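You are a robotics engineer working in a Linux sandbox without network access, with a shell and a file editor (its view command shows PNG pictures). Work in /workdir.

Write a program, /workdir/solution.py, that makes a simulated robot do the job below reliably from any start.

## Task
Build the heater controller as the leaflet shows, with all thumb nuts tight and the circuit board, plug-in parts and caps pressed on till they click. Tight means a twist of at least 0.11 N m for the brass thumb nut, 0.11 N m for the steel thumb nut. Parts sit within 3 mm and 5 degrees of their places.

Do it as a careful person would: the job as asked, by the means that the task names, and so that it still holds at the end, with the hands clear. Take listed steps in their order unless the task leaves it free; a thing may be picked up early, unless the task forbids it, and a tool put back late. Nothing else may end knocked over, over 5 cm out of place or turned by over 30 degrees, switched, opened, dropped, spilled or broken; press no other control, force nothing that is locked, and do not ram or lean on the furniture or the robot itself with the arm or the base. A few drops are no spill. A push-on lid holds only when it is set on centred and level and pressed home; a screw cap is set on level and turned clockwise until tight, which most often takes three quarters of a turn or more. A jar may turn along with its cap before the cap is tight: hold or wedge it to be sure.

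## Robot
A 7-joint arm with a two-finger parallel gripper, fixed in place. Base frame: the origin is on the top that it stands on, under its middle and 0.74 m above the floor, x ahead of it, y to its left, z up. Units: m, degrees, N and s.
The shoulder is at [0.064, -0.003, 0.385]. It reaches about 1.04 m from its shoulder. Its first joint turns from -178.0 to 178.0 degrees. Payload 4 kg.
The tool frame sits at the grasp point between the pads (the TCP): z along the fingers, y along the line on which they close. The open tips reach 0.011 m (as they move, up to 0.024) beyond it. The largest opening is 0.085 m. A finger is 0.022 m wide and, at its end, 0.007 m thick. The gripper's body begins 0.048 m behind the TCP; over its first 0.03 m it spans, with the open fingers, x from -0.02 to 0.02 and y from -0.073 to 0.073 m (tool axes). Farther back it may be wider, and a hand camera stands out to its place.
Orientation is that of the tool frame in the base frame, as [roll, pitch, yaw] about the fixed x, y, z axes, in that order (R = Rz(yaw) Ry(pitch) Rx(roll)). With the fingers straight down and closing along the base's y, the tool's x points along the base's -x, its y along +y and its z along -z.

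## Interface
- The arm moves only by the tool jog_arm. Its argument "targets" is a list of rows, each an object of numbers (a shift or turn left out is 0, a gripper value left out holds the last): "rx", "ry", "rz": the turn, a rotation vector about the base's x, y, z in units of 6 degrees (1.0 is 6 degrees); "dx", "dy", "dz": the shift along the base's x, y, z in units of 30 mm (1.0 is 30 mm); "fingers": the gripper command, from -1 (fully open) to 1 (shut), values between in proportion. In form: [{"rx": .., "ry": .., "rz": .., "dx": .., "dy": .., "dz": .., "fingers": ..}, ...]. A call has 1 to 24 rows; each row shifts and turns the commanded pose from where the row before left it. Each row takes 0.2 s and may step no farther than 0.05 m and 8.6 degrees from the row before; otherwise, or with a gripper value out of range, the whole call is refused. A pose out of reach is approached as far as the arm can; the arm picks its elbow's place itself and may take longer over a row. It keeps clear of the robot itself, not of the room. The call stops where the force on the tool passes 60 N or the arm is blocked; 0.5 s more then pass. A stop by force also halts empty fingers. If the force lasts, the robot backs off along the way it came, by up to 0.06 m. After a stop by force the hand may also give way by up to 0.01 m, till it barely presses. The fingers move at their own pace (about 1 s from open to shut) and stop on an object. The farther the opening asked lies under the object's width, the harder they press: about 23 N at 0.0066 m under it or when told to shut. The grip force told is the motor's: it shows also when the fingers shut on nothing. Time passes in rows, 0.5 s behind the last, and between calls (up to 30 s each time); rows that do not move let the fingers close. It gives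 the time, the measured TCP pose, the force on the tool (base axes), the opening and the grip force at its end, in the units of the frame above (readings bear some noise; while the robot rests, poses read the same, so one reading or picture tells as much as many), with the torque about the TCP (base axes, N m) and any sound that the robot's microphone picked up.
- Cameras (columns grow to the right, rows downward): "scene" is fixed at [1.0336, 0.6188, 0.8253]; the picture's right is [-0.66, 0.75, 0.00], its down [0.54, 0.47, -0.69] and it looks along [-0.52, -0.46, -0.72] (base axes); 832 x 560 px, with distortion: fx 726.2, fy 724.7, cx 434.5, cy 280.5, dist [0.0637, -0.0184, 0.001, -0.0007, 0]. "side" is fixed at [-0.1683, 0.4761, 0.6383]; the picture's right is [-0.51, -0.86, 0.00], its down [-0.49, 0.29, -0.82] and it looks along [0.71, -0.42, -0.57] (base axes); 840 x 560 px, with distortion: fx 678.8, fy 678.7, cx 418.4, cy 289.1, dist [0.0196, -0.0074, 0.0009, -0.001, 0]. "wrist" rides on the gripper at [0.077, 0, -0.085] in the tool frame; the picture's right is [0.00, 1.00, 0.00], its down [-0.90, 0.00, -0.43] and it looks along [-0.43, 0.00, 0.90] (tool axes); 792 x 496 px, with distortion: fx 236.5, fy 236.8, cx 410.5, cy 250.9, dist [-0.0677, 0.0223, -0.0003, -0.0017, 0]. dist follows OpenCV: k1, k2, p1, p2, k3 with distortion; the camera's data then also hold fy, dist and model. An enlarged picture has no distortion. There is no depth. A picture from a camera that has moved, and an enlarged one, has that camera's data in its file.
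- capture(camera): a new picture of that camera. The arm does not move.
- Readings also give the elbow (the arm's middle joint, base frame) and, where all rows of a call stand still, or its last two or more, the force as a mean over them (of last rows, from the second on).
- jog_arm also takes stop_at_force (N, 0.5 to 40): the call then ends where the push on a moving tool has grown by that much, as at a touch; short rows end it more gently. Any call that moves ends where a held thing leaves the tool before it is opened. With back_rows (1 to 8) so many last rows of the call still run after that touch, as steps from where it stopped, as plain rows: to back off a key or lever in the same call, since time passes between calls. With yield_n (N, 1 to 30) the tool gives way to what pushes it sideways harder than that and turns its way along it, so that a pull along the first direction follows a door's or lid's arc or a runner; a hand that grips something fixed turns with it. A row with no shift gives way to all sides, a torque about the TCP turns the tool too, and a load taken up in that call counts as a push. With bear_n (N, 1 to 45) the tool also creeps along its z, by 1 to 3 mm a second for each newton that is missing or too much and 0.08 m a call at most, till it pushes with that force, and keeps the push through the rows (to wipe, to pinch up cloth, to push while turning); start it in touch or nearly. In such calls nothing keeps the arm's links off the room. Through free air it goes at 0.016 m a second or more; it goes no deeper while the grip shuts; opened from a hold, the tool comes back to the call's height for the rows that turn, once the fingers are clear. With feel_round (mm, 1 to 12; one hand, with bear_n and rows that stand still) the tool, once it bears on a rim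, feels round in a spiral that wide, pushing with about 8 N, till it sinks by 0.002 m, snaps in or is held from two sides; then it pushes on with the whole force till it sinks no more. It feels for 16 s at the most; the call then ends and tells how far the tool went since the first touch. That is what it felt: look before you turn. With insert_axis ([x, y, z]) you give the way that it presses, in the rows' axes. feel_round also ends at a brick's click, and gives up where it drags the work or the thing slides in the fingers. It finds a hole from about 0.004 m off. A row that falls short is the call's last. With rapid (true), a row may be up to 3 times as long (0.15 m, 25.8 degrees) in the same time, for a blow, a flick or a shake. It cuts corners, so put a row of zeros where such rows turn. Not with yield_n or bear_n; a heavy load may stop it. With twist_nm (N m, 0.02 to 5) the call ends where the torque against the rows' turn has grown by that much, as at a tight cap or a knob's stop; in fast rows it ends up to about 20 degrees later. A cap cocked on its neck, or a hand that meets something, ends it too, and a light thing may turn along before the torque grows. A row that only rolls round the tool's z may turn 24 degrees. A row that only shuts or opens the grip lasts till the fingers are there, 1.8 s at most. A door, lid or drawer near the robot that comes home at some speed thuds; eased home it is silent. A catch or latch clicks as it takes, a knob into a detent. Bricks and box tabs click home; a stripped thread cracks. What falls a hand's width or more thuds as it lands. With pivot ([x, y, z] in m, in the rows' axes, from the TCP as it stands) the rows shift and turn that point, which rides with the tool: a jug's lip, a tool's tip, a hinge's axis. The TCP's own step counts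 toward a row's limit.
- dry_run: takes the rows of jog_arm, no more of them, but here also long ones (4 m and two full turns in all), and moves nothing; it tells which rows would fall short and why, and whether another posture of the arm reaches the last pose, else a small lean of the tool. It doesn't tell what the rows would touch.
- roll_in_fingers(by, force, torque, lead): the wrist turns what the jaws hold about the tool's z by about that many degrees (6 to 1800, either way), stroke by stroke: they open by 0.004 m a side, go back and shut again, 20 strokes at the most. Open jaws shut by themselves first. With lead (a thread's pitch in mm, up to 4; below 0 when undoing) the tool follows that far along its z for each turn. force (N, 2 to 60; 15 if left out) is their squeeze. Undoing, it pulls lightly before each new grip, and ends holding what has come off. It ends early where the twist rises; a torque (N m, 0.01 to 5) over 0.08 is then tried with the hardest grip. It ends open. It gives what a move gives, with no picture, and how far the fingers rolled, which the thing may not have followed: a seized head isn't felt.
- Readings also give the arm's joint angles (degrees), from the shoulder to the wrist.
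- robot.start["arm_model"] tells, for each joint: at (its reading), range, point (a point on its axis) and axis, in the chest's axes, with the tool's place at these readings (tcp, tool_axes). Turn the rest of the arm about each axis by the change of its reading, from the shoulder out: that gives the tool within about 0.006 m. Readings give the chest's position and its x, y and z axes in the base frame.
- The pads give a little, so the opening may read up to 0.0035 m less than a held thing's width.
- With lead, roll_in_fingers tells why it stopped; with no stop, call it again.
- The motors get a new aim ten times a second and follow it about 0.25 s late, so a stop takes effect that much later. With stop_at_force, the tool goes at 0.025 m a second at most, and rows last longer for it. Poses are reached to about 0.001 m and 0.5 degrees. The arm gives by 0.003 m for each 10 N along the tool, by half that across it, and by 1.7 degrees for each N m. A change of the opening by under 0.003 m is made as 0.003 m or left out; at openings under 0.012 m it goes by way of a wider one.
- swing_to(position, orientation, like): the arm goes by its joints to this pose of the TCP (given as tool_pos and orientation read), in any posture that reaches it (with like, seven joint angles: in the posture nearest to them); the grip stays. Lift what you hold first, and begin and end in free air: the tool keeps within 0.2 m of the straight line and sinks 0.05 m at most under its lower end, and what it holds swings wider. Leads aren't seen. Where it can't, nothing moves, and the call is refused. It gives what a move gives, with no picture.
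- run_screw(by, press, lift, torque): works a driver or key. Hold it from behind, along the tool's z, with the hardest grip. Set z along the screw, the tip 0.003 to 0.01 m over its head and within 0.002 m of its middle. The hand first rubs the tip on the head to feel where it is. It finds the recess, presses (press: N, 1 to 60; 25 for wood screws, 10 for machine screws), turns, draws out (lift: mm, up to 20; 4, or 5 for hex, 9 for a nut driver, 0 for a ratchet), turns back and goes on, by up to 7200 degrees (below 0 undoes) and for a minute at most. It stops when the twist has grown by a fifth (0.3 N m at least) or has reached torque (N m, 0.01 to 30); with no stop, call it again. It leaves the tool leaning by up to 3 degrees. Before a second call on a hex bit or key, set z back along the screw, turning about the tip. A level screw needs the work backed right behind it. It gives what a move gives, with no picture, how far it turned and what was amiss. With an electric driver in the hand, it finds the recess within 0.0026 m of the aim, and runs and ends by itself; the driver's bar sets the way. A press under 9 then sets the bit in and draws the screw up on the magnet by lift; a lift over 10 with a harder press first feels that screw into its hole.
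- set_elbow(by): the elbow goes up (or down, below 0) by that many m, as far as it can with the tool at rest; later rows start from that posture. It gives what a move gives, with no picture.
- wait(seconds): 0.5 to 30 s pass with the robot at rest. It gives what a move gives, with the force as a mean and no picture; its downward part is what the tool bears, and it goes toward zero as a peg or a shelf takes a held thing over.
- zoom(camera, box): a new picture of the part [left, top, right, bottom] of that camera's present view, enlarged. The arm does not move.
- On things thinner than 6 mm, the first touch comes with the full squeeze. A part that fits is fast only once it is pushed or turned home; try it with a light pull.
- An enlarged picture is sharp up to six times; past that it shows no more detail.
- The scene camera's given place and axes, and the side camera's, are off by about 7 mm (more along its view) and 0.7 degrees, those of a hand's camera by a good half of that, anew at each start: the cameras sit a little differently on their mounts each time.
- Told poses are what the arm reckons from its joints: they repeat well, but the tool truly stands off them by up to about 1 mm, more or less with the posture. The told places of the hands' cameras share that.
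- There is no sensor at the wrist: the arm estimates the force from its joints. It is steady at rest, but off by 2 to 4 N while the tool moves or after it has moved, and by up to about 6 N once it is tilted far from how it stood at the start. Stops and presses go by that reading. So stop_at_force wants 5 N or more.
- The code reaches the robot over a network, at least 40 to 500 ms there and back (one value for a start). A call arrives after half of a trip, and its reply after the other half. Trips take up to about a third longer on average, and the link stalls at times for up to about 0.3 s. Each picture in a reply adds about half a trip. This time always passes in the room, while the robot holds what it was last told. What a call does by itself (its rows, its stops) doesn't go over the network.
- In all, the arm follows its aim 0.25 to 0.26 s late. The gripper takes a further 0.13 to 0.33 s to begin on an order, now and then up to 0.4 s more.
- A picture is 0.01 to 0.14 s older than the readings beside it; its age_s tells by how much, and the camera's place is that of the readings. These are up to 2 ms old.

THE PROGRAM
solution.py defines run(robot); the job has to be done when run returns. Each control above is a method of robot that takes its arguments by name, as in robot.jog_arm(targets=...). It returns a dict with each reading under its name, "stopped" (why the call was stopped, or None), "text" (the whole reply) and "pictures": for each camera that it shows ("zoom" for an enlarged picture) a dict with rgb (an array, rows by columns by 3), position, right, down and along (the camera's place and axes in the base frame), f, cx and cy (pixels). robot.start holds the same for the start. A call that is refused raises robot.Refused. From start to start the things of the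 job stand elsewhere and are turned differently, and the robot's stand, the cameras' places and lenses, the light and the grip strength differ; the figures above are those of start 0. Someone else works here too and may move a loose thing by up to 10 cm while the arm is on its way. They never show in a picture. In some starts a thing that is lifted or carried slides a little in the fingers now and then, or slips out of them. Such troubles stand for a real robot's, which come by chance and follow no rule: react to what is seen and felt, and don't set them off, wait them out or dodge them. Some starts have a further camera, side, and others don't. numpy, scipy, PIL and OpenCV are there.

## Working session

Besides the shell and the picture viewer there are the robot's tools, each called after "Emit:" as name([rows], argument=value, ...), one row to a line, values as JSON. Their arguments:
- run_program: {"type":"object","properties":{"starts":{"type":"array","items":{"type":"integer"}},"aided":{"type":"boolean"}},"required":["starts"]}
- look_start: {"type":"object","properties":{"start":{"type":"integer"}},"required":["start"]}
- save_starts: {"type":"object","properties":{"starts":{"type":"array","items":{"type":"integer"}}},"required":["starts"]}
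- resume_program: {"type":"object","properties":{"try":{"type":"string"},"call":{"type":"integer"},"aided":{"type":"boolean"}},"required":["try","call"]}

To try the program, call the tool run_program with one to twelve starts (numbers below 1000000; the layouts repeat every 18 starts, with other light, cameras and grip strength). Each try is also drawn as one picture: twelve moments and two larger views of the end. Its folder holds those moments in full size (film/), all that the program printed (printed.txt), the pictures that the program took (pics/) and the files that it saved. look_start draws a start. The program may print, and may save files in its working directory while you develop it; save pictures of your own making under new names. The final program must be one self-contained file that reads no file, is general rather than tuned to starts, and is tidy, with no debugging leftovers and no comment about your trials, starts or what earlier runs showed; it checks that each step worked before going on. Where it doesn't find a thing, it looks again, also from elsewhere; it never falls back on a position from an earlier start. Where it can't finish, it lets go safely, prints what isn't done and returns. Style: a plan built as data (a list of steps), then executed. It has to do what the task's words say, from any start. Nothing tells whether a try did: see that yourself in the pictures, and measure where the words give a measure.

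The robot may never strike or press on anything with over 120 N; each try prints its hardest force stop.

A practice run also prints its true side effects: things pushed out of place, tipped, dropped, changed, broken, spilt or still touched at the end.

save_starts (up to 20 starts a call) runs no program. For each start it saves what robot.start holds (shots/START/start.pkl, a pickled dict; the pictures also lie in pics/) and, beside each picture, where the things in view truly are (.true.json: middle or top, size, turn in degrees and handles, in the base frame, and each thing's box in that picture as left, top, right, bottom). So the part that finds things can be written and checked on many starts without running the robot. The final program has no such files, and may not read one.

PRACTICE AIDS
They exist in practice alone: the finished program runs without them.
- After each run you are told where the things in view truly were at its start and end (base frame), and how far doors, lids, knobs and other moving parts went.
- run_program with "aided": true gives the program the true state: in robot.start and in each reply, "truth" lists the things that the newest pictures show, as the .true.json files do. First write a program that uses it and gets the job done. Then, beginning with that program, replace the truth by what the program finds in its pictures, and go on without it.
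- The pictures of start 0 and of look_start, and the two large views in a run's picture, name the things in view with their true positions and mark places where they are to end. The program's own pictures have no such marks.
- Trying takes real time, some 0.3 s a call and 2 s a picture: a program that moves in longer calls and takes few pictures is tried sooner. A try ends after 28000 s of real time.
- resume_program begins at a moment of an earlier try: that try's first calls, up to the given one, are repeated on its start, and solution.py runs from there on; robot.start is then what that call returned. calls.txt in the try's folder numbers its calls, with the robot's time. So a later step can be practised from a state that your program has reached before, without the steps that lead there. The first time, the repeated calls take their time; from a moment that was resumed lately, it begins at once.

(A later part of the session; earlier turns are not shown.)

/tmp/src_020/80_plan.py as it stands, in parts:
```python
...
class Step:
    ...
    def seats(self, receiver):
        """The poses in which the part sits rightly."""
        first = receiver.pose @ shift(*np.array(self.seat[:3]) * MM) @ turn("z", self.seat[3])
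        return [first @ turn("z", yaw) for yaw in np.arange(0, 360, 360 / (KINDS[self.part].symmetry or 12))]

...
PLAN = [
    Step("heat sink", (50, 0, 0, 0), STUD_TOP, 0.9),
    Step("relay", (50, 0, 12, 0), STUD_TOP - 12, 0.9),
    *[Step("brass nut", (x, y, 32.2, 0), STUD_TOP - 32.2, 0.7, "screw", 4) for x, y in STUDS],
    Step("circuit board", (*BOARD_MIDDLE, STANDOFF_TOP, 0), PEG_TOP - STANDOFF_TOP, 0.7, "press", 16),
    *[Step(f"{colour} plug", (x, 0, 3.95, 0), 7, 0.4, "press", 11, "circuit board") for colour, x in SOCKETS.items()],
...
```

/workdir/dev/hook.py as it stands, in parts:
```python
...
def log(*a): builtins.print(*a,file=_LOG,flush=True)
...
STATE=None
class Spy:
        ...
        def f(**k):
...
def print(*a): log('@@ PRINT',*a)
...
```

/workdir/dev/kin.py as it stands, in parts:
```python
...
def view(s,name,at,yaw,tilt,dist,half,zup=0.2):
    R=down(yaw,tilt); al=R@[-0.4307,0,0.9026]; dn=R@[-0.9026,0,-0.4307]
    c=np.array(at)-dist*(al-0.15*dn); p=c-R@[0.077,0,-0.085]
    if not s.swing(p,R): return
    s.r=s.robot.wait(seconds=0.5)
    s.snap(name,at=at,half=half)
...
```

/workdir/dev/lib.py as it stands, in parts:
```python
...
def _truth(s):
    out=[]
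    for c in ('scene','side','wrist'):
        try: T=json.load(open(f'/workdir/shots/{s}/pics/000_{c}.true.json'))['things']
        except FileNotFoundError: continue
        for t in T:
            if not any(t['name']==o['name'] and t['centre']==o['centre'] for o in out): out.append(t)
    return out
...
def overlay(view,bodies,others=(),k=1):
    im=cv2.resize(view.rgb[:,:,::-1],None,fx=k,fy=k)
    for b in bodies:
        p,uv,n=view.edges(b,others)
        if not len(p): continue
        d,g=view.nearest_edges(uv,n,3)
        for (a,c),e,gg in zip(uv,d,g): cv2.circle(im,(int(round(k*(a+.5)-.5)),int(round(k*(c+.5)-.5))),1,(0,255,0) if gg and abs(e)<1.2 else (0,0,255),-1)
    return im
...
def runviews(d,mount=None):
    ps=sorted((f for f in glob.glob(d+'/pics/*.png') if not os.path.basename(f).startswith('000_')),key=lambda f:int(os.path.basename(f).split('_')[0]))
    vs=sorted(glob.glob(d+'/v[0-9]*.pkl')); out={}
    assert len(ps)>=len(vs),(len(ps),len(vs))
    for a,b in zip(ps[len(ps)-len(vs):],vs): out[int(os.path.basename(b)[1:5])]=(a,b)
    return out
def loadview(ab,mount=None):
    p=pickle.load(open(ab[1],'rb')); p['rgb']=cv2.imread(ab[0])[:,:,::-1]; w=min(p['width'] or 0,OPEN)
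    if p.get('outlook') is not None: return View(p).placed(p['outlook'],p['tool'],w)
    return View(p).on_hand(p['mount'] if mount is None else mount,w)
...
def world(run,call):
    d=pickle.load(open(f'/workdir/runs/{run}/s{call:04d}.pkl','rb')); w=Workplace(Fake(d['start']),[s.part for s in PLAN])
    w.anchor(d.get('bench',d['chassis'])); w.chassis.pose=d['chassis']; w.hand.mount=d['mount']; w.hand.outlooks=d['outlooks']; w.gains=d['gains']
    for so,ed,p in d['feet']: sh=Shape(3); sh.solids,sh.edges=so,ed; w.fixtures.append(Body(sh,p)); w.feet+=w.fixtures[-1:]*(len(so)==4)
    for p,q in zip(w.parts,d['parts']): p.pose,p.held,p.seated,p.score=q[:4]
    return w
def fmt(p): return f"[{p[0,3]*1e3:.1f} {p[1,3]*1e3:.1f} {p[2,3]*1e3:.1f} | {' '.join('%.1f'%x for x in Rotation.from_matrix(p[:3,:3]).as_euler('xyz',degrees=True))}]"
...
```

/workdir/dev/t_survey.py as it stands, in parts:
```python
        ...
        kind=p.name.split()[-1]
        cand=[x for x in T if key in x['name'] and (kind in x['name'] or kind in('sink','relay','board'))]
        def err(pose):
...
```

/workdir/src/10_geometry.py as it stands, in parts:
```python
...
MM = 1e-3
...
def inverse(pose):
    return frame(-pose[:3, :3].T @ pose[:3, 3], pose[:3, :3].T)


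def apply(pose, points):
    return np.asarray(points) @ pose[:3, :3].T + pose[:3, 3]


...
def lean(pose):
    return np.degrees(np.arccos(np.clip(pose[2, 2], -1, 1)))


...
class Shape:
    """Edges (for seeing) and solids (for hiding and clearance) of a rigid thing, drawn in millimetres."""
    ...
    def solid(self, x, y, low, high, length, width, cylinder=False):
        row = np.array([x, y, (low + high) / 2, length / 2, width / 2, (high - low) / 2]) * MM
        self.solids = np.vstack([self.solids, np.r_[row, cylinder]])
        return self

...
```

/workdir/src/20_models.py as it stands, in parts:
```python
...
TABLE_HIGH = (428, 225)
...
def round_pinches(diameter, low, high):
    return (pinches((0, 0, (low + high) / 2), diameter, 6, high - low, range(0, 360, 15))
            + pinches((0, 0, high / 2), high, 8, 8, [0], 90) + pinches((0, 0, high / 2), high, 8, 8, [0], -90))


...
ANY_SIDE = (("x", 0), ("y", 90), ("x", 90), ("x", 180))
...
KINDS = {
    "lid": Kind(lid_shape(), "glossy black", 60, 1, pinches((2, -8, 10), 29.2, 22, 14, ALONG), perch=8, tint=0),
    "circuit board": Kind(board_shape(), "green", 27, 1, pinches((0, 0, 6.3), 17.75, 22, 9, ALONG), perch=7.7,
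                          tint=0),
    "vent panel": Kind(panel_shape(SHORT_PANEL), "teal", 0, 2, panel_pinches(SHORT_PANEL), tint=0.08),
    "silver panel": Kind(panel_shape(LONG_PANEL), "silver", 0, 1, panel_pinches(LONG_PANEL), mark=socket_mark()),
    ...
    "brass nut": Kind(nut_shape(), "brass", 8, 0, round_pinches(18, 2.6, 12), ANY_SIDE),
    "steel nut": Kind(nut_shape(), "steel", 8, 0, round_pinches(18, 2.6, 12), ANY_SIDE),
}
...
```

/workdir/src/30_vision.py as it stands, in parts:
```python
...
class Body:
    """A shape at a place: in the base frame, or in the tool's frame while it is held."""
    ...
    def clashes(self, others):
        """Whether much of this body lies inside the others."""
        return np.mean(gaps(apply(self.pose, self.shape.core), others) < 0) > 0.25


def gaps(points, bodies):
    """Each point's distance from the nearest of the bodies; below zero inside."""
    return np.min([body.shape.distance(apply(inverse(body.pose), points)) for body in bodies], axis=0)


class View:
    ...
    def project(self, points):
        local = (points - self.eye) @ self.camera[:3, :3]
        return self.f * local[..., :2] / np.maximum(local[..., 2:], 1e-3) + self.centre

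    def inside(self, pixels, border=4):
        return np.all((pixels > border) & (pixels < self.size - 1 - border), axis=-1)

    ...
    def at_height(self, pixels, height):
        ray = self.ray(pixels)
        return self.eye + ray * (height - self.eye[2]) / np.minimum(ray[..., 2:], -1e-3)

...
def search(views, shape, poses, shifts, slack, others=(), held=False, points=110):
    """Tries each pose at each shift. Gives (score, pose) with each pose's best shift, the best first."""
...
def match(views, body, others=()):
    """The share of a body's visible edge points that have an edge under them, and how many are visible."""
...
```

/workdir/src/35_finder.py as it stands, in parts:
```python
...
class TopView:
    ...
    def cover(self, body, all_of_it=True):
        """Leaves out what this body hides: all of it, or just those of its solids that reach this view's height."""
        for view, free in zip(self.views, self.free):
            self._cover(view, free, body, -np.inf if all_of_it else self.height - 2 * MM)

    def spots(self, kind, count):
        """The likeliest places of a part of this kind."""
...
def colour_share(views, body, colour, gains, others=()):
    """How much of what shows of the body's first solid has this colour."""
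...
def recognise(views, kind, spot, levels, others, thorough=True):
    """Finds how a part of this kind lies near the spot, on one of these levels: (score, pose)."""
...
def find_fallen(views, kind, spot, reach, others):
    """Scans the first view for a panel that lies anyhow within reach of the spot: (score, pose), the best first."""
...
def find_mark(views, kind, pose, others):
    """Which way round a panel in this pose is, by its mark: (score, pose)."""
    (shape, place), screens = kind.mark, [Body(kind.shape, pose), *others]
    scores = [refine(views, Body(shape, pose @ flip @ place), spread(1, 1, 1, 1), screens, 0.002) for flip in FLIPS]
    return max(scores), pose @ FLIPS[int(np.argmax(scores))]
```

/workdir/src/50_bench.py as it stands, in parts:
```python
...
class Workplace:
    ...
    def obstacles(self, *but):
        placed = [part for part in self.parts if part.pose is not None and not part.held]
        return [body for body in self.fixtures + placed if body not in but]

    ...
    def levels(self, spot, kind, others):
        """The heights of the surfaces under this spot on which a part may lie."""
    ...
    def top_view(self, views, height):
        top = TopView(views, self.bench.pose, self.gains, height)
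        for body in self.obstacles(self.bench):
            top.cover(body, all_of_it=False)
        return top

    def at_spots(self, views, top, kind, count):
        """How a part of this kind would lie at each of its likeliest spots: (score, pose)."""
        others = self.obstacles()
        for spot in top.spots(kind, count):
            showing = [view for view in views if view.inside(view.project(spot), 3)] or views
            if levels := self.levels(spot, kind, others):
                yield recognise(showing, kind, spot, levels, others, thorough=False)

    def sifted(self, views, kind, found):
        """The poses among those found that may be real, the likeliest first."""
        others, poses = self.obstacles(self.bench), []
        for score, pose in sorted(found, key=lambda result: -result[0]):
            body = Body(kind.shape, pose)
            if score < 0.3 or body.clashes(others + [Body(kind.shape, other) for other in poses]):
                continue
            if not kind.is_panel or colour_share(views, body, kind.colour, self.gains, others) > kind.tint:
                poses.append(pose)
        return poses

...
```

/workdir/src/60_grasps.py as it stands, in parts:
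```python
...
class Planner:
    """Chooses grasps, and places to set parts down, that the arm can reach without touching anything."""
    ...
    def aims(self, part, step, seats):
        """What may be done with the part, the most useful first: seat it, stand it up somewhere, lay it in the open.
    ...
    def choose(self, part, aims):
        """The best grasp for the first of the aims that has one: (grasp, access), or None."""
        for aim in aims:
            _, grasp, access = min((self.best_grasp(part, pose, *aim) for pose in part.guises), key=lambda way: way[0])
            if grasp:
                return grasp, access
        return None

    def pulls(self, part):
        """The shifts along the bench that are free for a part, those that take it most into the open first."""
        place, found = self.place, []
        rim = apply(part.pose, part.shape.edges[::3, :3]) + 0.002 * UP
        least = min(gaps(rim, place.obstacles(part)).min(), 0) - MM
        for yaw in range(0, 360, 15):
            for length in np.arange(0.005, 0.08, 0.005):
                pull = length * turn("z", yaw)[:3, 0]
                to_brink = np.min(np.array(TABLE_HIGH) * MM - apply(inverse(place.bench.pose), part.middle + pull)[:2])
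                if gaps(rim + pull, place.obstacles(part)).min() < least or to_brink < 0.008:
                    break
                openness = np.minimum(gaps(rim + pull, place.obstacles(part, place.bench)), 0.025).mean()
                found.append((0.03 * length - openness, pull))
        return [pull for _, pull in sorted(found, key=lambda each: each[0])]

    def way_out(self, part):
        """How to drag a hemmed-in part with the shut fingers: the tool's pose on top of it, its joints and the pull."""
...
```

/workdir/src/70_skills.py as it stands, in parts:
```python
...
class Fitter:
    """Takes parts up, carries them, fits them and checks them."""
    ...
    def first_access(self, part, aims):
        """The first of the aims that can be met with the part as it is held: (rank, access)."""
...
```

```bash
cd /workdir && sed -i "s/cand=\[x for x in T if key in x\['name'\] and (kind in x\['name'\] or kind in('sink','relay','board'))\]/cand=[x for x in T if key in x['name'] and (kind in x['name'] or kind in('sink','relay','board') or kind=='plug' and 'circuit' not in x['name'])]/" dev/t_survey.py && cat > dev/t_steel.py <<'E'
import sys; sys.path.insert(0,'/workdir/dev')
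from lib import *
import lib,re
out=[]
for run in sys.argv[1:]:
    s=int(run.split('start')[1]); log=open(f'runs/{run}/log.txt').read()
    c=int(re.search(r'#### STATE (\d+) begin heat',log).group(1)); w=world(run,c); R=runviews('runs/'+run)
    wr=[int(m.group(1)) for m in re.finditer(r'^#(\d+) zoom wrist',log,re.M) if int(m.group(1))<=c][6:]
    views=[loadview(R[k]) for k in wr]
    for p in w.parts:
        if 'steel' in p.name or 'cap' in p.name: p.pose=None
    T=[np.array(x['centre']) for x in lib._truth(s) if 'steel' in x['name']]
    print(run,[np.round(apply(inverse(w.bench.pose),t)*1e3) for t in T])
    top=w.top_view(views,10); top.cover(Body(Shape(3.0).solid(0, 0, 0, 20, 190, 130), w.chassis.pose))
    for p in w.parts:
        if p.pose is not None: top.cover(p)
    kind=KINDS['steel nut']
    sp=top.spots(kind,20); print('  rank',[ (int(np.argmin([np.linalg.norm((x-t)[:2]) for x in sp])), round(min(np.linalg.norm((x-t)[:2]) for x in sp)*1e3)) for t in T])
    for sc,pose in w.at_spots(views,top,kind,7):
        b=Body(kind.shape,pose)
        print('  ',f'{sc:.2f}',fmt(inverse(w.bench.pose)@pose),'%.0f'%min(np.linalg.norm(b.middle-t)*1e3 for t in T),'col %.2f'%colour_share(views,b,'steel',w.gains,w.obstacles(w.bench)),match(views,b,w.obstacles())[1])
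    for t in T:
        vs=sorted([v for v in views if v.inside(v.project(t),3)],key=lambda v:np.linalg.norm(v.eye-t))[:3]
        for v in vs:
            u=np.int32(v.project(t)); im=cv2.copyMakeBorder(v.rgb,60,60,60,60,0)[u[1]:u[1]+120,u[0]:u[0]+120,::-1]; out.append(cv2.resize(im,(240,240)))
        out+=[out[-1]*0]*(3-len(vs))
cv2.imwrite('/tmp/o.png',np.vstack([np.hstack(out[i:i+6]) for i in range(0,len(out),6)]))
E
export OMP_NUM_THREADS=1 OPENBLAS_NUM_THREADS=1; cat /tmp/a.txt | tail -1; python3 dev/t_steel.py 020_start18 020_start21
```

```text
020_start22 8 106s 4 
020_start18 [array([-97., 179.,  -0.]), array([-172.,  192.,   -0.])]
  rank [(0, 4), (1, 3)]
   0.55 [-93.4 178.2 -7.0 | -0.2 -12.3 1.0] 2 col 0.81 199
   0.59 [-169.7 191.9 -6.3 | 4.4 -4.7 -0.6] 1 col 0.77 197
   0.46 [-407.4 229.1 -8.3 | 4.5 86.1 7.5] 233 col 0.94 158
   0.39 [-408.3 232.5 -8.1 | 178.6 86.2 88.9] 239 col 0.84 104
   0.58 [216.8 193.4 -11.9 | -177.5 84.2 -0.4] 308 col 0.02 61
   0.46 [-327.8 186.0 -8.7 | -0.9 79.2 13.3] 151 col 0.06 123
   0.31 [-279.5 197.3 -11.3 | -0.7 83.2 -84.2] 108 col 0.05 110
020_start21 [array([-258., -170.,   -0.]), array([-219.,  212.,   -9.])]
  rank [(4, 2), (0, 4)]
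   0.54 [-216.3 221.5 -7.7 | -20.0 89.3 -112.1] 5 col 0.98 246
   0.56 [-216.0 222.0 -7.7 | -155.6 89.2 111.0] 5 col 0.98 246
   0.57 [-109.6 212.1 -8.5 | 179.1 86.2 14.9] 103 col 0.98 48
   0.22 [423.4 43.9 -10.6 | 0.6 68.2 0.6] 669 col 0.69 222
   0.70 [-257.8 -168.7 -6.4 | 1.2 1.0 2.1] 2 col 0.30 294
   0.49 [214.6 -295.7 2.4 | 0.4 85.4 -178.3] 483 col 0.99 76
   0.23 [-392.9 227.5 -13.8 | -173.9 86.7 96.4] 175 col 1.00 139
```

View /tmp/o.png

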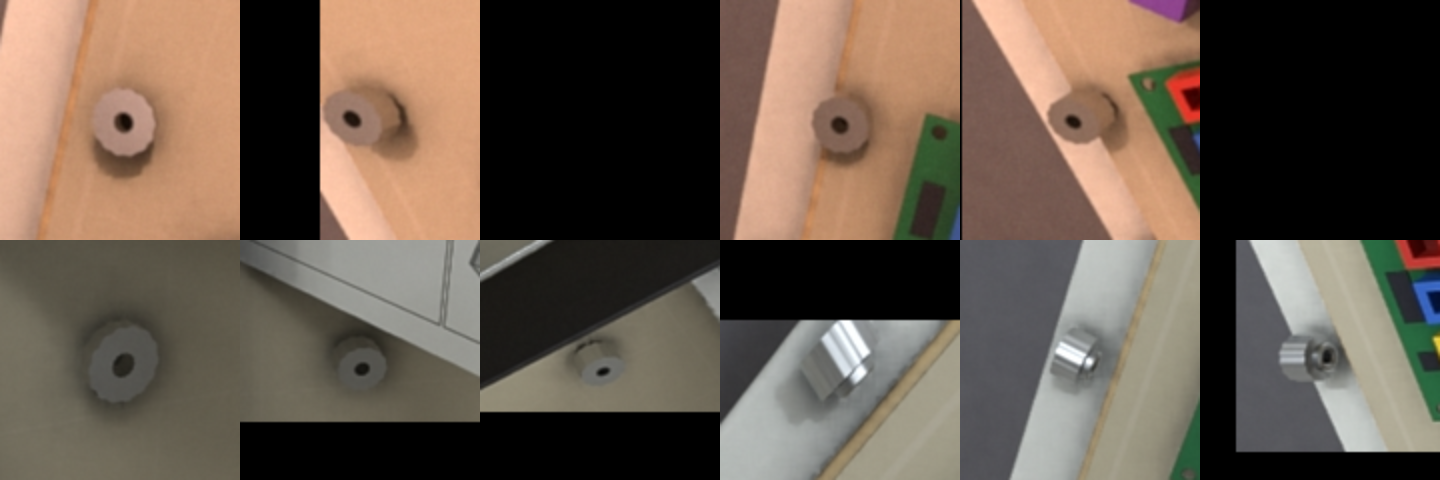

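```bash
cd /workdir && python3 - <<'E'
s=open('src/50_bench.py').read()
s=s.replace("""                yield recognise(showing, kind, spot, levels, others, thorough=False)
""","""                score, pose = recognise(showing, kind, spot, levels, others, thorough=False)
                shown, whole = (match(showing, Body(kind.shape, pose), screens)[1] for screens in (others, ()))
                yield score * (shown / max(whole, 1)) ** 0.3, pose
""")
s=s.replace("""            if score < 0.3 or body.clashes(others + [Body(kind.shape, other) for other in poses]):
                continue
            if not kind.is_panel or colour_share(views, body, kind.colour, self.gains, others) > kind.tint:
                poses.append(pose)
""","""            if (score > 0.28 and not body.clashes(others + [Body(kind.shape, other) for other in poses])
                    and colour_share(views, body, kind.colour, self.gains, others) >= kind.tint):
                poses.append(pose)
""")
open('src/50_bench.py','w').write(s)
s=open('src/20_models.py').read()
s=s.replace('''"steel", 8, 0, round_pinches(18, 2.6, 12), ANY_SIDE),''','''"steel", 8, 0, round_pinches(18, 2.6, 12), ANY_SIDE, tint=0.12),''')
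open('src/20_models.py','w').write(s)
E
export OMP_NUM_THREADS=1 OPENBLAS_NUM_THREADS=1
nohup python3 dev/t_survey.py 020_start18 020_start21 020_start20 020_start22 017_start1 017_start7 017_start8 017_start9 017_start10 > /tmp/a.txt 2>&1 &
nohup python3 dev/t_survey.py 020_start23 020_start24 020_start29 020_start33 017_start12 017_start13 017_start14 017_start16 017_start17 > /tmp/b.txt 2>&1 &
sleep 575; cat /tmp/a.txt /tmp/b.txt
```

```text
020_start18 8 97s 4 steel nut: new 1 old 308 ([-169.7 191.9 -6.3 | 4.4 -4.7 -0.6]); green cap: new ? old ?
020_start21 8 75s 4 blue plug: new 12 old 5 ([244.7 208.8 -10.9 | 105.2 87.3 -20.4]); steel nut: new 5 old 103 ([-216.0 222.0 -7.7 | -155.6 89.2 111.0])
020_start20 8 103s 4 
020_start22 8 93s 4 
017_start1 8 110s 4 brass nut: new 577 old 4 ([438.0 -56.1 -11.3 | 0.6 84.0 93.4])
017_start7 8 78s 4 
020_start23 8 90s 4 
020_start24 8 79s 4 
020_start29 8 84s 4 heat sink: new 2 old 10 ([365.3 106.8 -7.5 | -9.3 -8.2 -127.6])
020_start33 8 87s 4 
017_start12 8 96s 4 
017_start13 8 81s 4 brass nut: new 6 old 6
```

```bash
cd /workdir && cat /tmp/a.txt /tmp/b.txt; pgrep -af t_survey
```

```text
020_start18 8 97s 4 steel nut: new 1 old 308 ([-169.7 191.9 -6.3 | 4.4 -4.7 -0.6]); green cap: new ? old ?
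020_start21 8 75s 4 blue plug: new 12 old 5 ([244.7 208.8 -10.9 | 105.2 87.3 -20.4]); steel nut: new 5 old 103 ([-216.0 222.0 -7.7 | -155.6 89.2 111.0])
020_start20 8 103s 4 
020_start22 8 93s 4 
017_start1 8 110s 4 brass nut: new 577 old 4 ([438.0 -56.1 -11.3 | 0.6 84.0 93.4])
017_start7 8 78s 4 
017_start8 8 82s 4 brass nut: new 10 old 1 ([-125.4 192.8 -15.9 | 2.5 3.5 0.2]); steel nut: new 601 old 23 ([330.9 205.1 -9.1 | -179.3 83.7 -11.0]); green cap: new ? old ?
017_start9 8 76s 4 steel nut: new 14 old 4 ([-287.6 218.4 1.7 | 4.0 77.6 -85.8])
017_start10 8 79s 4 
020_start23 8 90s 4 
020_start24 8 79s 4 
020_start29 8 84s 4 heat sink: new 2 old 10 ([365.3 106.8 -7.5 | -9.3 -8.2 -127.6])
020_start33 8 87s 4 
017_start12 8 96s 4 
017_start13 8 81s 4 brass nut: new 6 old 6
017_start14 8 81s 4 green cap: new ? old ?
017_start16 8 76s 4 blue plug: new 6 old 6
017_start17 8 74s 4 
```

```bash
cd /workdir && cat > dev/t_steel.py <<'E'
import sys; sys.path.insert(0,'/workdir/dev')
from lib import *
import lib,re
out=[]
for arg in sys.argv[2:]:
    run,name=arg.split(':'); name=name.replace('_',' ')
    s=int(run.split('start')[1]); log=open(f'runs/{run}/log.txt').read()
    c=int(re.search(r'#### STATE (\d+) begin heat',log).group(1)); w=world(run,c); R=runviews('runs/'+run)
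    wr=[int(m.group(1)) for m in re.finditer(r'^#(\d+) zoom wrist',log,re.M) if int(m.group(1))<=c][6:]
    views=[loadview(R[k]) for k in wr]; order=list(KINDS)
    T=[np.array(x['centre']) for x in lib._truth(s) if name.split()[0] in x['name'] and 'circuit' not in x['name']] or [p.middle for p in w.parts if p.name==name]
    for p in w.parts:
        if order.index(p.name)>=order.index(name): p.pose=None
    print(run,name,[np.round(apply(inverse(w.bench.pose),t)*1e3) for t in T])
    top=w.top_view(views,10); top.cover(Body(Shape(3.0).solid(0, 0, 0, 20, 190, 130), w.chassis.pose))
    for p in w.parts:
        if p.pose is not None: top.cover(p)
    kind=KINDS[name]
    sp=top.spots(kind,20); print('  rank',[ (int(np.argmin([np.linalg.norm((x-t)[:2]) for x in sp])), round(min(np.linalg.norm((x-t)[:2]) for x in sp)*1e3)) for t in T])
    for sc,pose in w.at_spots(views,top,kind,len(T)+5):
        b=Body(kind.shape,pose)
        print('  ',f'{sc:.2f}',fmt(inverse(w.bench.pose)@pose),'%.0f'%min(np.linalg.norm(b.middle-t)*1e3 for t in T),'col %.2f'%colour_share(views,b,kind.colour,w.gains,w.obstacles(w.bench)),match(views,b,w.obstacles())[1],b.clashes(w.obstacles(w.bench)))
    for t in T:
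        vs=sorted([v for v in views if v.inside(v.project(t),3)],key=lambda v:np.linalg.norm(v.eye-t))[:3]
        for v in vs:
            u=np.int32(v.project(t)); im=cv2.copyMakeBorder(v.rgb,60,60,60,60,0)[u[1]:u[1]+120,u[0]:u[0]+120,::-1]; out.append(cv2.resize(im,(180,180)))
        out+=[out[-1]*0]*(3-len(vs))
out+=[out[-1]*0]*(-len(out)%6)
cv2.imwrite(sys.argv[1],np.vstack([np.hstack(out[i:i+6]) for i in range(0,len(out),6)]))
E
export OMP_NUM_THREADS=1 OPENBLAS_NUM_THREADS=1; (python3 dev/t_steel.py /tmp/o2.png 020_start21:blue_plug 020_start18:green_cap 017_start9:steel_nut > /tmp/b.txt &) ; python3 dev/t_steel.py /tmp/o.png 017_start1:brass_nut 017_start8:brass_nut 017_start8:steel_nut; sleep 5; cat /tmp/b.txt
```

```text
017_start1 brass nut [array([-240.,  207.,   -9.]), array([-107.,  139.,    0.])]
  rank [(1, 4), (0, 1)]
   0.74 [-105.6 139.9 -5.8 | -0.2 -2.9 -1.3] 2 col 0.92 175 False
   0.38 [-239.7 209.7 -17.1 | 4.6 5.6 -0.6] 4 col 0.94 231 False
   0.39 [438.0 -56.1 -11.3 | 0.6 84.0 93.4] 577 col 0.35 178 False
   0.30 [434.1 -130.2 -8.8 | -3.9 83.9 -103.8] 606 col 0.44 39 False
   0.29 [433.6 -48.0 -9.8 | -166.2 88.7 -77.6] 571 col 0.09 186 False
   0.23 [423.7 -65.4 -7.4 | 3.5 84.6 13.5] 574 col 0.50 249 False
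   0.34 [434.0 -56.4 -11.2 | -5.2 84.7 84.6] 574 col 0.38 179 False
017_start8 brass nut [array([-124.,  190.,   -1.]), array([-339.,  192.,   -1.])]
  rank [(1, 1), (0, 1)]
   0.81 [-338.1 192.7 -6.3 | -0.9 -0.4 0.0] 1 col 0.91 196 False
   0.70 [-125.4 192.8 -15.9 | 2.5 3.5 0.2] 10 col 0.93 107 False
   0.22 [436.7 -122.1 -9.3 | -179.9 77.9 1.1] 637 col 0.46 99 False
   0.34 [437.3 -57.3 -10.6 | 2.3 82.8 95.7] 611 col 0.23 164 False
   0.29 [436.0 -55.6 -5.7 | 176.3 73.3 -6.6] 606 col 0.41 223 False
   0.43 [-332.3 181.2 5.3 | -168.7 88.1 -54.0] 9 col 0.94 241 False
   0.20 [424.1 -122.6 -8.8 | 0.2 84.9 8.2] 636 col 0.69 124 False
017_start8 steel nut [array([-370.,  149.,  -10.]), array([-276.,  212.,  -10.])]
  rank [(1, 7), (0, 6)]
   0.56 [-275.2 207.3 -9.0 | 2.8 85.8 89.3] 2 col 1.00 143 False
   0.39 [-366.0 152.5 -9.6 | 3.2 86.9 -99.5] 3 col 0.88 177 False
   0.45 [-268.2 205.9 -2.6 | 9.5 88.0 88.9] 11 col 1.00 144 False
   0.46 [-365.5 137.2 7.5 | -178.8 77.1 170.0] 23 col 0.99 218 False
   0.44 [-281.6 215.2 -8.3 | -178.2 -2.9 -1.2] 8 col 1.00 212 False
   0.24 [-319.8 235.4 -13.4 | 173.6 84.0 86.7] 47 col 0.98 198 False
   0.54 [330.9 205.0 -9.2 | -179.4 84.1 -11.3] 601 col 0.89 53 False
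020_start21 blue plug [array([237., 195.,   1.])]
  rank [(0, 1)]
   0.66 [244.7 208.8 -10.9 | 105.2 87.3 -20.4] 12 col 0.85 49 False
   0.47 [232.3 188.8 -12.4 | 5.0 4.2 63.4] 7 col 0.82 102 False
020_start18 green cap [array([157., 191.,   2.])]
  rank [(0, 1)]
   0.42 [157.0 190.6 -0.2 | 177.7 10.9 0.7] 10 col 0.95 154 False
017_start9 steel nut [array([-60.,  89.,  -1.]), array([-291.,  215.,  -10.])]
  rank [(0, 2), (1, 7)]
   0.84 [-59.8 90.2 -6.7 | -1.6 -1.4 43.8] 1 col 0.94 264 False
   0.60 [-287.6 218.4 1.7 | 4.0 77.6 -85.8] 14 col 0.98 109 False
   0.51 [-392.8 231.5 -8.3 | 172.5 88.7 169.8] 97 col 1.00 107 False
   0.52 [-300.7 216.0 -10.9 | -0.7 83.4 -6.0] 4 col 0.95 105 False
   0.45 [-400.4 230.2 -8.7 | 176.5 89.2 -176.3] 105 col 1.00 108 False
   0.41 [-390.4 232.6 -7.7 | -177.2 85.6 175.7] 95 col 1.00 109 False
   0.24 [433.9 50.6 -10.0 | -0.8 82.4 -97.3] 495 col 0.59 166 False
```

View /tmp/o.png

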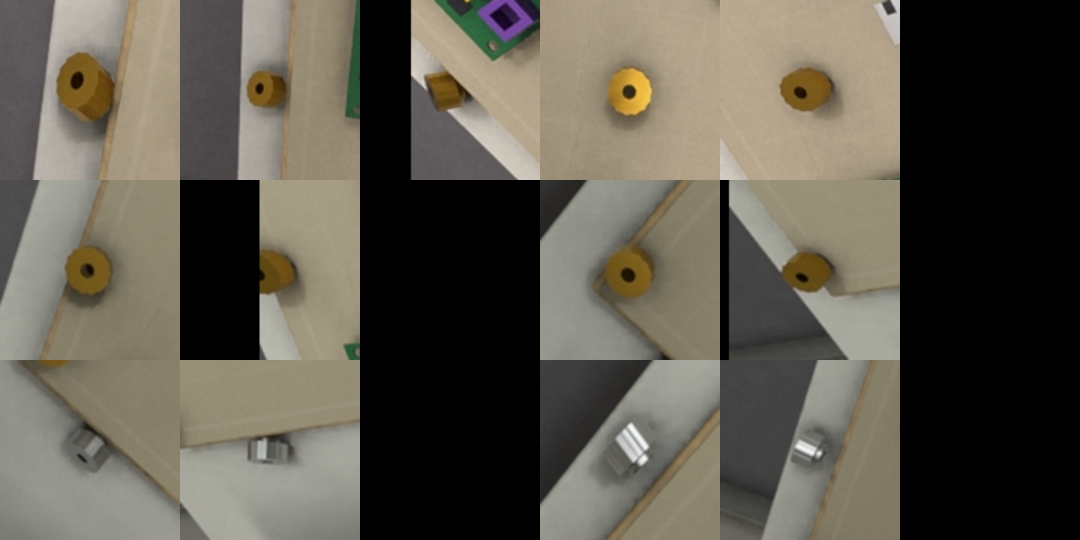

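```bash
cd /workdir && python3 - <<'E'
s=open('src/50_bench.py').read()
old=s[s.index("        for spot in top.spots(kind, count):"):s.index("    def sifted")]
new='''        for rank, spot in enumerate(top.spots(kind, count)):
            showing = [view for view in views if view.inside(view.project(spot), 3)] or views
            if levels := self.levels(spot, kind, others):
                score, pose = recognise(showing, kind, spot, levels, others, thorough=False)
                shown = match(showing, Body(kind.shape, pose), others)[1]
                yield score * min(1.0, shown / 160) ** 0.4 * 0.96 ** rank, pose

    def to_brink(self, point):
        """How far inside the table's edge a point is."""
        return np.min(np.array(TABLE_HIGH) * MM - apply(inverse(self.bench.pose), point)[:2])

'''
s=s.replace(old,new)
s=s.replace("""            if (score > 0.28 and not body.clashes(others + [Body(kind.shape, other) for other in poses])
""","""            if (score > 0.26 and self.to_brink(body.middle) > -0.003
                    and not body.clashes(others + [Body(kind.shape, other) for other in poses])
""")
open('src/50_bench.py','w').write(s)
s=open('src/60_grasps.py').read()
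s=s.replace("""                to_brink = np.min(np.array(TABLE_HIGH) * MM - apply(inverse(place.bench.pose), part.middle + pull)[:2])
                if gaps(rim + pull, place.obstacles(part)).min() < least or to_brink < 0.008:
""","""                if gaps(rim + pull, place.obstacles(part)).min() < least or place.to_brink(part.middle + pull) < 0.008:
""")
open('src/60_grasps.py','w').write(s)
E
export OMP_NUM_THREADS=1 OPENBLAS_NUM_THREADS=1
nohup python3 dev/t_survey.py 020_start18 020_start21 017_start1 017_start8 017_start9 020_start20 020_start22 017_start7 017_start10 020_start23 020_start24 020_start29 020_start33 017_start12 017_start13 017_start14 017_start16 017_start17 > /tmp/a.txt 2>&1 &
cat > dev/t_fallen.py <<'E'
import sys; sys.path.insert(0,'/workdir/dev')
from lib import *
import re
cases=[]
for s in (0,1,9,10,12,16):
    d=f'018_start{s}'; log=open('runs/'+d+'/log.txt').read()
    for m in list(re.finditer(r'#### STATE (\d+) dropped (.*)',log))[:2]: cases.append((d,int(m.group(1)),m.group(2),None))
cases+=[('020_start23',None,'vent panel',[856,861,859]),('017_start8',None,'black panel',[742,745,747])]
sel=[int(a) for a in sys.argv[2:]]; out=[]
for i in sel:
    d,c,name,ks=cases[i]; R=runviews('runs/'+d)
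    if c is None: c=max(int(f[-8:-4]) for f in glob.glob(f'runs/{d}/s*.pkl') if int(f[-8:-4])<ks[0])
    w=world(d,c); ks=sorted(j for j in R if j>c)[:2] if ks is None else [min(R,key=lambda j:abs(j-k)) for k in ks]
    views=[loadview(R[k]) for k in ks]; part=[p for p in w.parts if p.name==name and not p.seated][0]
    spot=views[0].at_height(views[0].size/2,w.level); t=time.time(); part.pose=None
    r=find_fallen(views,part.kind,spot,0.11,w.obstacles()); sf=w.sifted(views,part.kind,r)
    print(i,d,name,f'{time.time()-t:.0f}s',' '.join(f'{a:.2f}/{np.linalg.norm(apply(p,part.shape.middle)-apply(r[0][1],part.shape.middle))*1e3:.0f}'+('*' if any(p is q for q in sf) else '') for a,p in r[:8]),flush=True)
    best=sf[0] if sf else r[0][1]; print('    ',fmt(inverse(w.bench.pose)@best), 'mark %.2f'%find_mark(views,part.kind,best,w.obstacles())[0] if part.kind.mark else '')
    pickle.dump((d,c,name,best),open(f'/tmp/fallen{i}.pkl','wb'))
    out+=[cv2.resize(overlay(v,[Body(part.shape,best)],w.obstacles()),(380,238),interpolation=cv2.INTER_AREA) for v in views[:2]]
while len(out)%4: out.append(out[0]*0)
cv2.imwrite(sys.argv[1],np.vstack([np.hstack(out[i:i+4]) for i in range(0,len(out),4)]))
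E
nohup python3 dev/t_fallen.py /tmp/f.png 0 1 2 3 4 5 6 7 8 9 10 11 12 13 > /tmp/b.txt 2>&1 &
sleep 570; cat /tmp/a.txt /tmp/b.txt
```

```text
020_start18 8 77s 4 steel nut: new 1 old 308 ([-169.7 191.9 -6.3 | 4.4 -4.7 -0.6]); green cap: new ? old ?
020_start21 8 70s 4 blue plug: new 12 old 5 ([244.7 208.8 -10.9 | 105.2 87.3 -20.4]); steel nut: new 5 old 103 ([-216.3 221.5 -7.7 | -20.0 89.3 -112.1])
017_start1 8 80s 4 
017_start8 8 82s 4 brass nut: new 10 old 1 ([-125.4 192.8 -15.9 | 2.5 3.5 0.2]); steel nut: new 23 old 23; green cap: new ? old ?
017_start9 8 75s 4 steel nut: new 14 old 4 ([-287.6 218.4 1.7 | 4.0 77.6 -85.8])
020_start20 8 84s 4 
020_start22 8 78s 4 
0 018_start0 silver panel 34s 0.89/0 0.70/84* 0.43/85 0.43/79* 0.42/45* 0.42/63 0.39/91* 0.32/92
     [-212.0 5.5 10.1 | 96.2 -6.5 10.0] mark 0.02
1 018_start0 black panel 38s 0.88/0* 0.50/55 0.41/4 0.38/49 0.38/49 0.36/4* 0.35/49 0.34/25*
     [-98.5 -93.6 1.5 | 58.0 5.5 3.3] mark 0.00
2 018_start1 silver panel 39s 0.78/0* 0.67/75 0.67/75 0.44/89* 0.42/80* 0.41/90 0.40/48* 0.39/81*
     [-215.1 -0.9 -4.9 | 68.5 0.3 4.6] mark 0.02
3 018_start1 black panel 37s 0.83/0* 0.55/6 0.52/11 0.50/31* 0.46/48 0.44/44* 0.42/4* 0.40/5
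     [-108.0 -98.6 -6.1 | -0.0 -0.5 0.1] mark 0.73
4 018_start9 silver panel 36s 0.54/0* 0.48/9 0.47/5 0.44/20* 0.43/24 0.42/9 0.40/12 0.40/4
     [-178.1 -61.1 91.7 | 157.3 -0.3 178.0] mark 0.27
5 018_start9 black panel 41s 0.60/0* 0.47/9 0.44/45 0.43/4 0.41/22* 0.41/4 0.39/26* 0.37/50
     [-109.5 -98.6 -4.6 | -4.0 -1.1 179.5] mark 0.53
6 018_start10 silver panel 43s 0.72/0* 0.64/1 0.42/9* 0.41/20* 0.37/17* 0.37/17 0.37/23* 0.34/24
     [-191.3 -35.1 -6.4 | 66.2 0.0 -177.6] mark 0.06
7 018_start10 black panel 38s 0.72/0* 0.62/33 0.49/3 0.48/34* 0.46/40* 0.44/15* 0.42/18* 0.41/44
     [-104.9 -116.7 4.3 | 89.8 -5.9 179.4] mark 0.18
8 018_start12 silver panel 44s 0.71/0* 0.52/9 0.44/9* 0.41/17* 0.41/13* 0.39/16 0.37/23* 0.37/5
     [-195.9 9.7 12.2 | 112.0 0.3 4.0] mark 0.10
9 018_start12 black panel 39s 0.60/0 0.57/5 0.53/7 0.52/35* 0.50/34* 0.50/6 0.49/33 0.48/15*
     [-106.8 -65.7 -0.9 | 76.2 -1.2 0.6] mark 0.21
10 018_start16 silver panel 41s 0.79/0* 0.41/79* 0.32/87 0.31/25* 0.26/82* 0.26/17* 0.26/47* 0.23/72
     [-199.2 -9.1 -6.1 | 64.2 0.2 12.7] mark 0.75
11 018_start16 black panel 35s 0.76/0* 0.64/1 0.56/3 0.54/2 0.44/7* 0.39/6 0.38/7 0.34/8
     [-95.0 -71.8 4.8 | 91.5 5.3 3.6] mark 0.02
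12 020_start23 vent panel 32s 0.82/0* 0.40/7*
     [-204.7 -3.0 -4.4 | 71.9 0.3 20.4] 
13 017_start8 black panel 45s 0.75/0* 0.55/15* 0.51/24* 0.50/17* 0.46/25 0.42/26 0.41/26* 0.40/18
     [-107.5 -108.3 2.2 | 63.1 -6.3 169.5] mark 0.86
```

View /tmp/f.png

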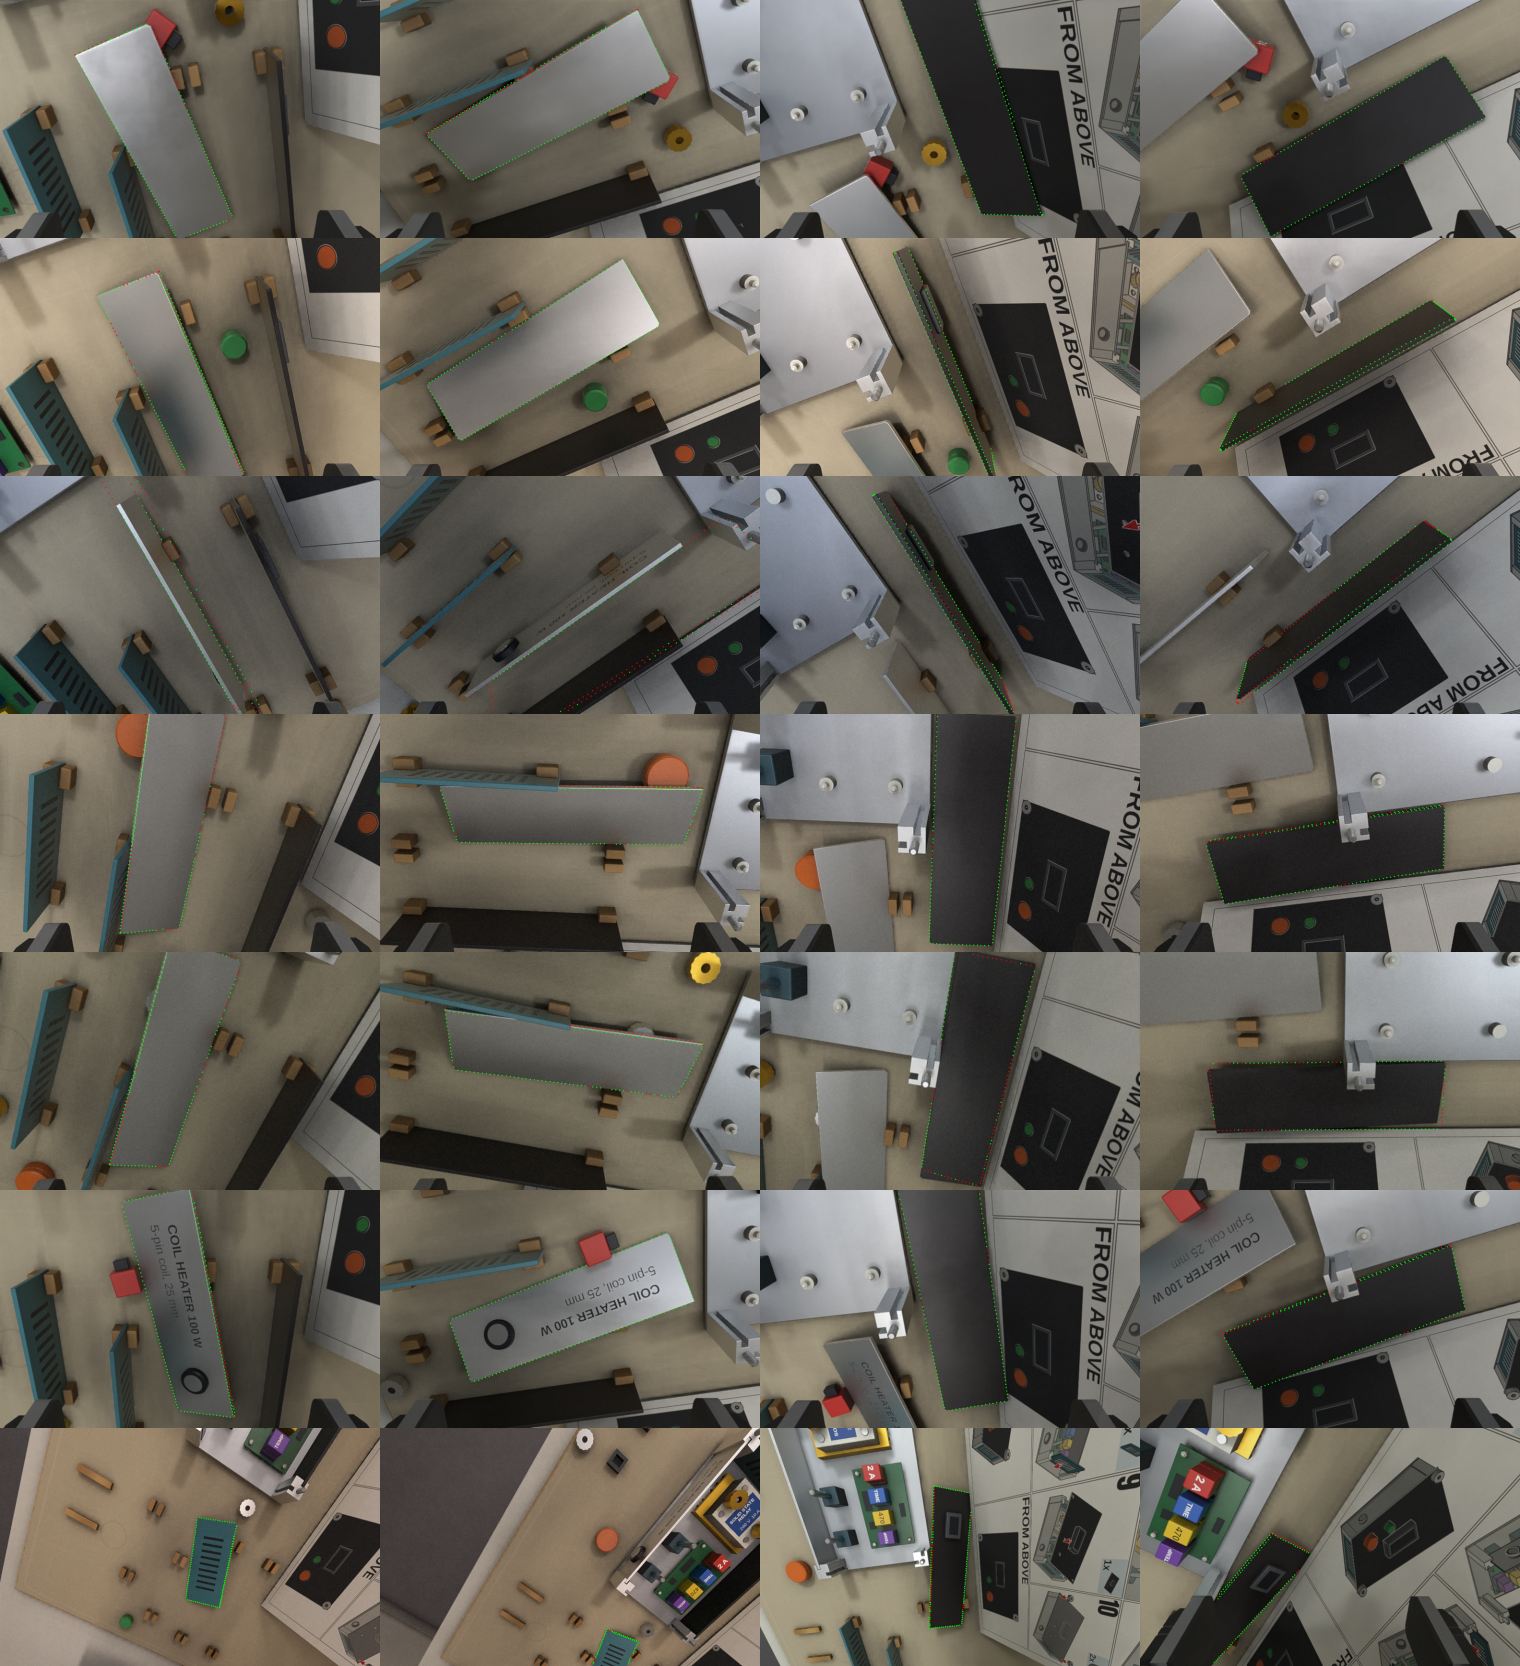

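```bash
cd /workdir && cat > dev/t_replan.py <<'E'
import sys; sys.path.insert(0,'/workdir/dev')
from lib import *
for i in sys.argv[1:]:
    d,c,name,pose=pickle.load(open(f'/tmp/fallen{i}.pkl','rb')); w=world(d,c)
    k=[j for j,p in enumerate(w.parts) if p.name==name and not p.seated][0]; part,step=w.parts[k],PLAN[k]; part.pose=pose; part.held=False
    part.oriented=not part.kind.mark or int(i) in (3,5,10,13)
    pl=Planner(w); t=time.time(); seats=step.seats(w.chassis); aims=pl.aims(part,step,seats); ch=pl.choose(part,aims)
    B=inverse(w.bench.pose); msg=f'{i} {d} {name} or={part.oriented} lean {lean(pose):.0f} {time.time()-t:.0f}s '
    if not ch:
        try: tool,_,pull=pl.way_out(part); msg+=f'NONE; way out {fmt(B@tool)} {np.round(pull@w.bench.pose[:3,:3]*1e3)}'
        except Trouble as e: msg+='NONE; no way out'
        print(msg, 'stands',[round(c) for c,_ in aims[1][1](None)],flush=True); continue
    g,a=ch; part.pose,part.held=inverse(g.pose),True
    f=Fitter(w); f.planner=pl; f.grasp=g; f.origin=a; rank,acc=f.first_access(part,aims)
    print(msg+f'w {g.width*1e3:.0f} cost {a.cost:.0f} tool {fmt(B@a.place@g.pose)} -> rank {rank} cost {acc.cost:.0f} place {fmt(B@acc.place)} tool {fmt(B@acc.place@g.pose)}','stands',[round(c) for c,_ in aims[1][1](None)][:6] if rank else '',flush=True)
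E
export OMP_NUM_THREADS=1 OPENBLAS_NUM_THREADS=1; timeout 560 python3 dev/t_replan.py 0 1 2 3 5 6 7 8 10 11 12 13; tail -n +8 /tmp/a.txt
```

```text
0 018_start0 silver panel or=False lean 96 12s w 50 cost 223 tool [-139.4 -8.8 34.0 | -173.8 -1.5 10.6] -> rank 1 cost 195 place [-285.8 -45.6 76.9 | 85.2 -87.9 -85.3] tool [-310.4 -29.5 148.8 | 178.6 -82.9 -88.6] stands [131, 131, 131, 131]
1 018_start0 black panel or=False lean 58 24s NONE; way out [-96.0 -114.5 39.8 | -180.0 0.0 61.2] [ 6. 24. -0.] stands [127, 127, 127, 127, 127, 127, 127, 127, 130, 130, 130, 130]
2 018_start1 silver panel or=False lean 69 17s NONE; way out [-213.2 -23.8 29.4 | 180.0 0.0 -15.3] [ 11. -11.  -0.] stands [130, 130, 130, 130, 167, 167, 167, 167]
3 018_start1 black panel or=True lean 1 0s w 3 cost 0 tool [-108.4 -98.6 42.8 | 180.0 -0.5 0.1] -> rank 0 cost 0 place [0.0 -60.0 -0.0 | 0.0 0.0 0.0] tool [-0.0 -60.0 48.8 | 180.0 0.0 0.0] stands 
5 018_start9 black panel or=True lean 4 0s w 3 cost 5 tool [-108.5 -102.0 44.1 | 176.0 -1.1 179.5] -> rank 0 cost 0 place [0.0 -60.0 0.0 | 0.0 0.0 0.0] tool [-0.0 -60.0 48.8 | 180.0 0.0 0.0] stands 
6 018_start10 silver panel or=False lean 66 2s NONE; way out [-192.3 -12.5 28.9 | -180.0 0.0 16.6] [-5. -1.  0.] stands [130, 130, 130, 130, 132, 132, 132, 132]
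7 018_start10 black panel or=False lean 90 38s NONE; way out [-104.6 -91.9 29.2 | -180.0 0.0 80.9] [-75.  -0.   0.] stands [127, 127, 127, 127, 127, 127, 127, 127, 130, 130, 130, 130, 130, 130, 130, 130]
8 018_start12 silver panel or=False lean 112 2s NONE; way out [-194.3 -13.2 28.1 | -180.0 0.0 25.3] [-5.  0.  0.] stands [130, 130, 130, 130, 131, 131, 131, 131]
10 018_start16 silver panel or=True lean 64 3s NONE; way out [-194.3 -30.8 29.9 | -180.0 0.0 1.6] [ -3. -10.   0.] stands [62, 62, 67, 200, 200, 200, 200, 200]
11 018_start16 black panel or=False lean 91 2s NONE; way out [-102.8 -95.2 31.0 | 180.0 -20.0 -7.7] [-75.   0.   0.] stands [127, 127, 127, 127, 127, 127, 127, 127, 164, 164, 164, 164, 164, 164, 164, 164]
12 020_start23 vent panel or=True lean 72 98s w 50 cost 250 tool [-161.8 -5.4 22.4 | 161.9 0.3 20.4] -> rank 1 cost 194 place [-335.7 -96.5 46.5 | 80.4 -87.3 99.8] tool [-311.2 -114.9 86.8 | 170.4 -87.3 99.8] stands [127, 127, 127, 127, 127, 127]
13 017_start8 black panel or=True lean 63 3s w 3 cost 132 tool [-111.5 -57.1 28.9 | -117.1 5.2 -168.3] -> rank 0 cost 5 place [0.2 -60.0 -0.1 | 0.0 -0.0 0.0] tool [16.3 -60.0 55.5 | -180.0 25.0 0.0] stands 
017_start7 8 73s 4 
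017_start10 8 76s 4 
020_start23 8 86s 4 
020_start24 8 73s 4 
```

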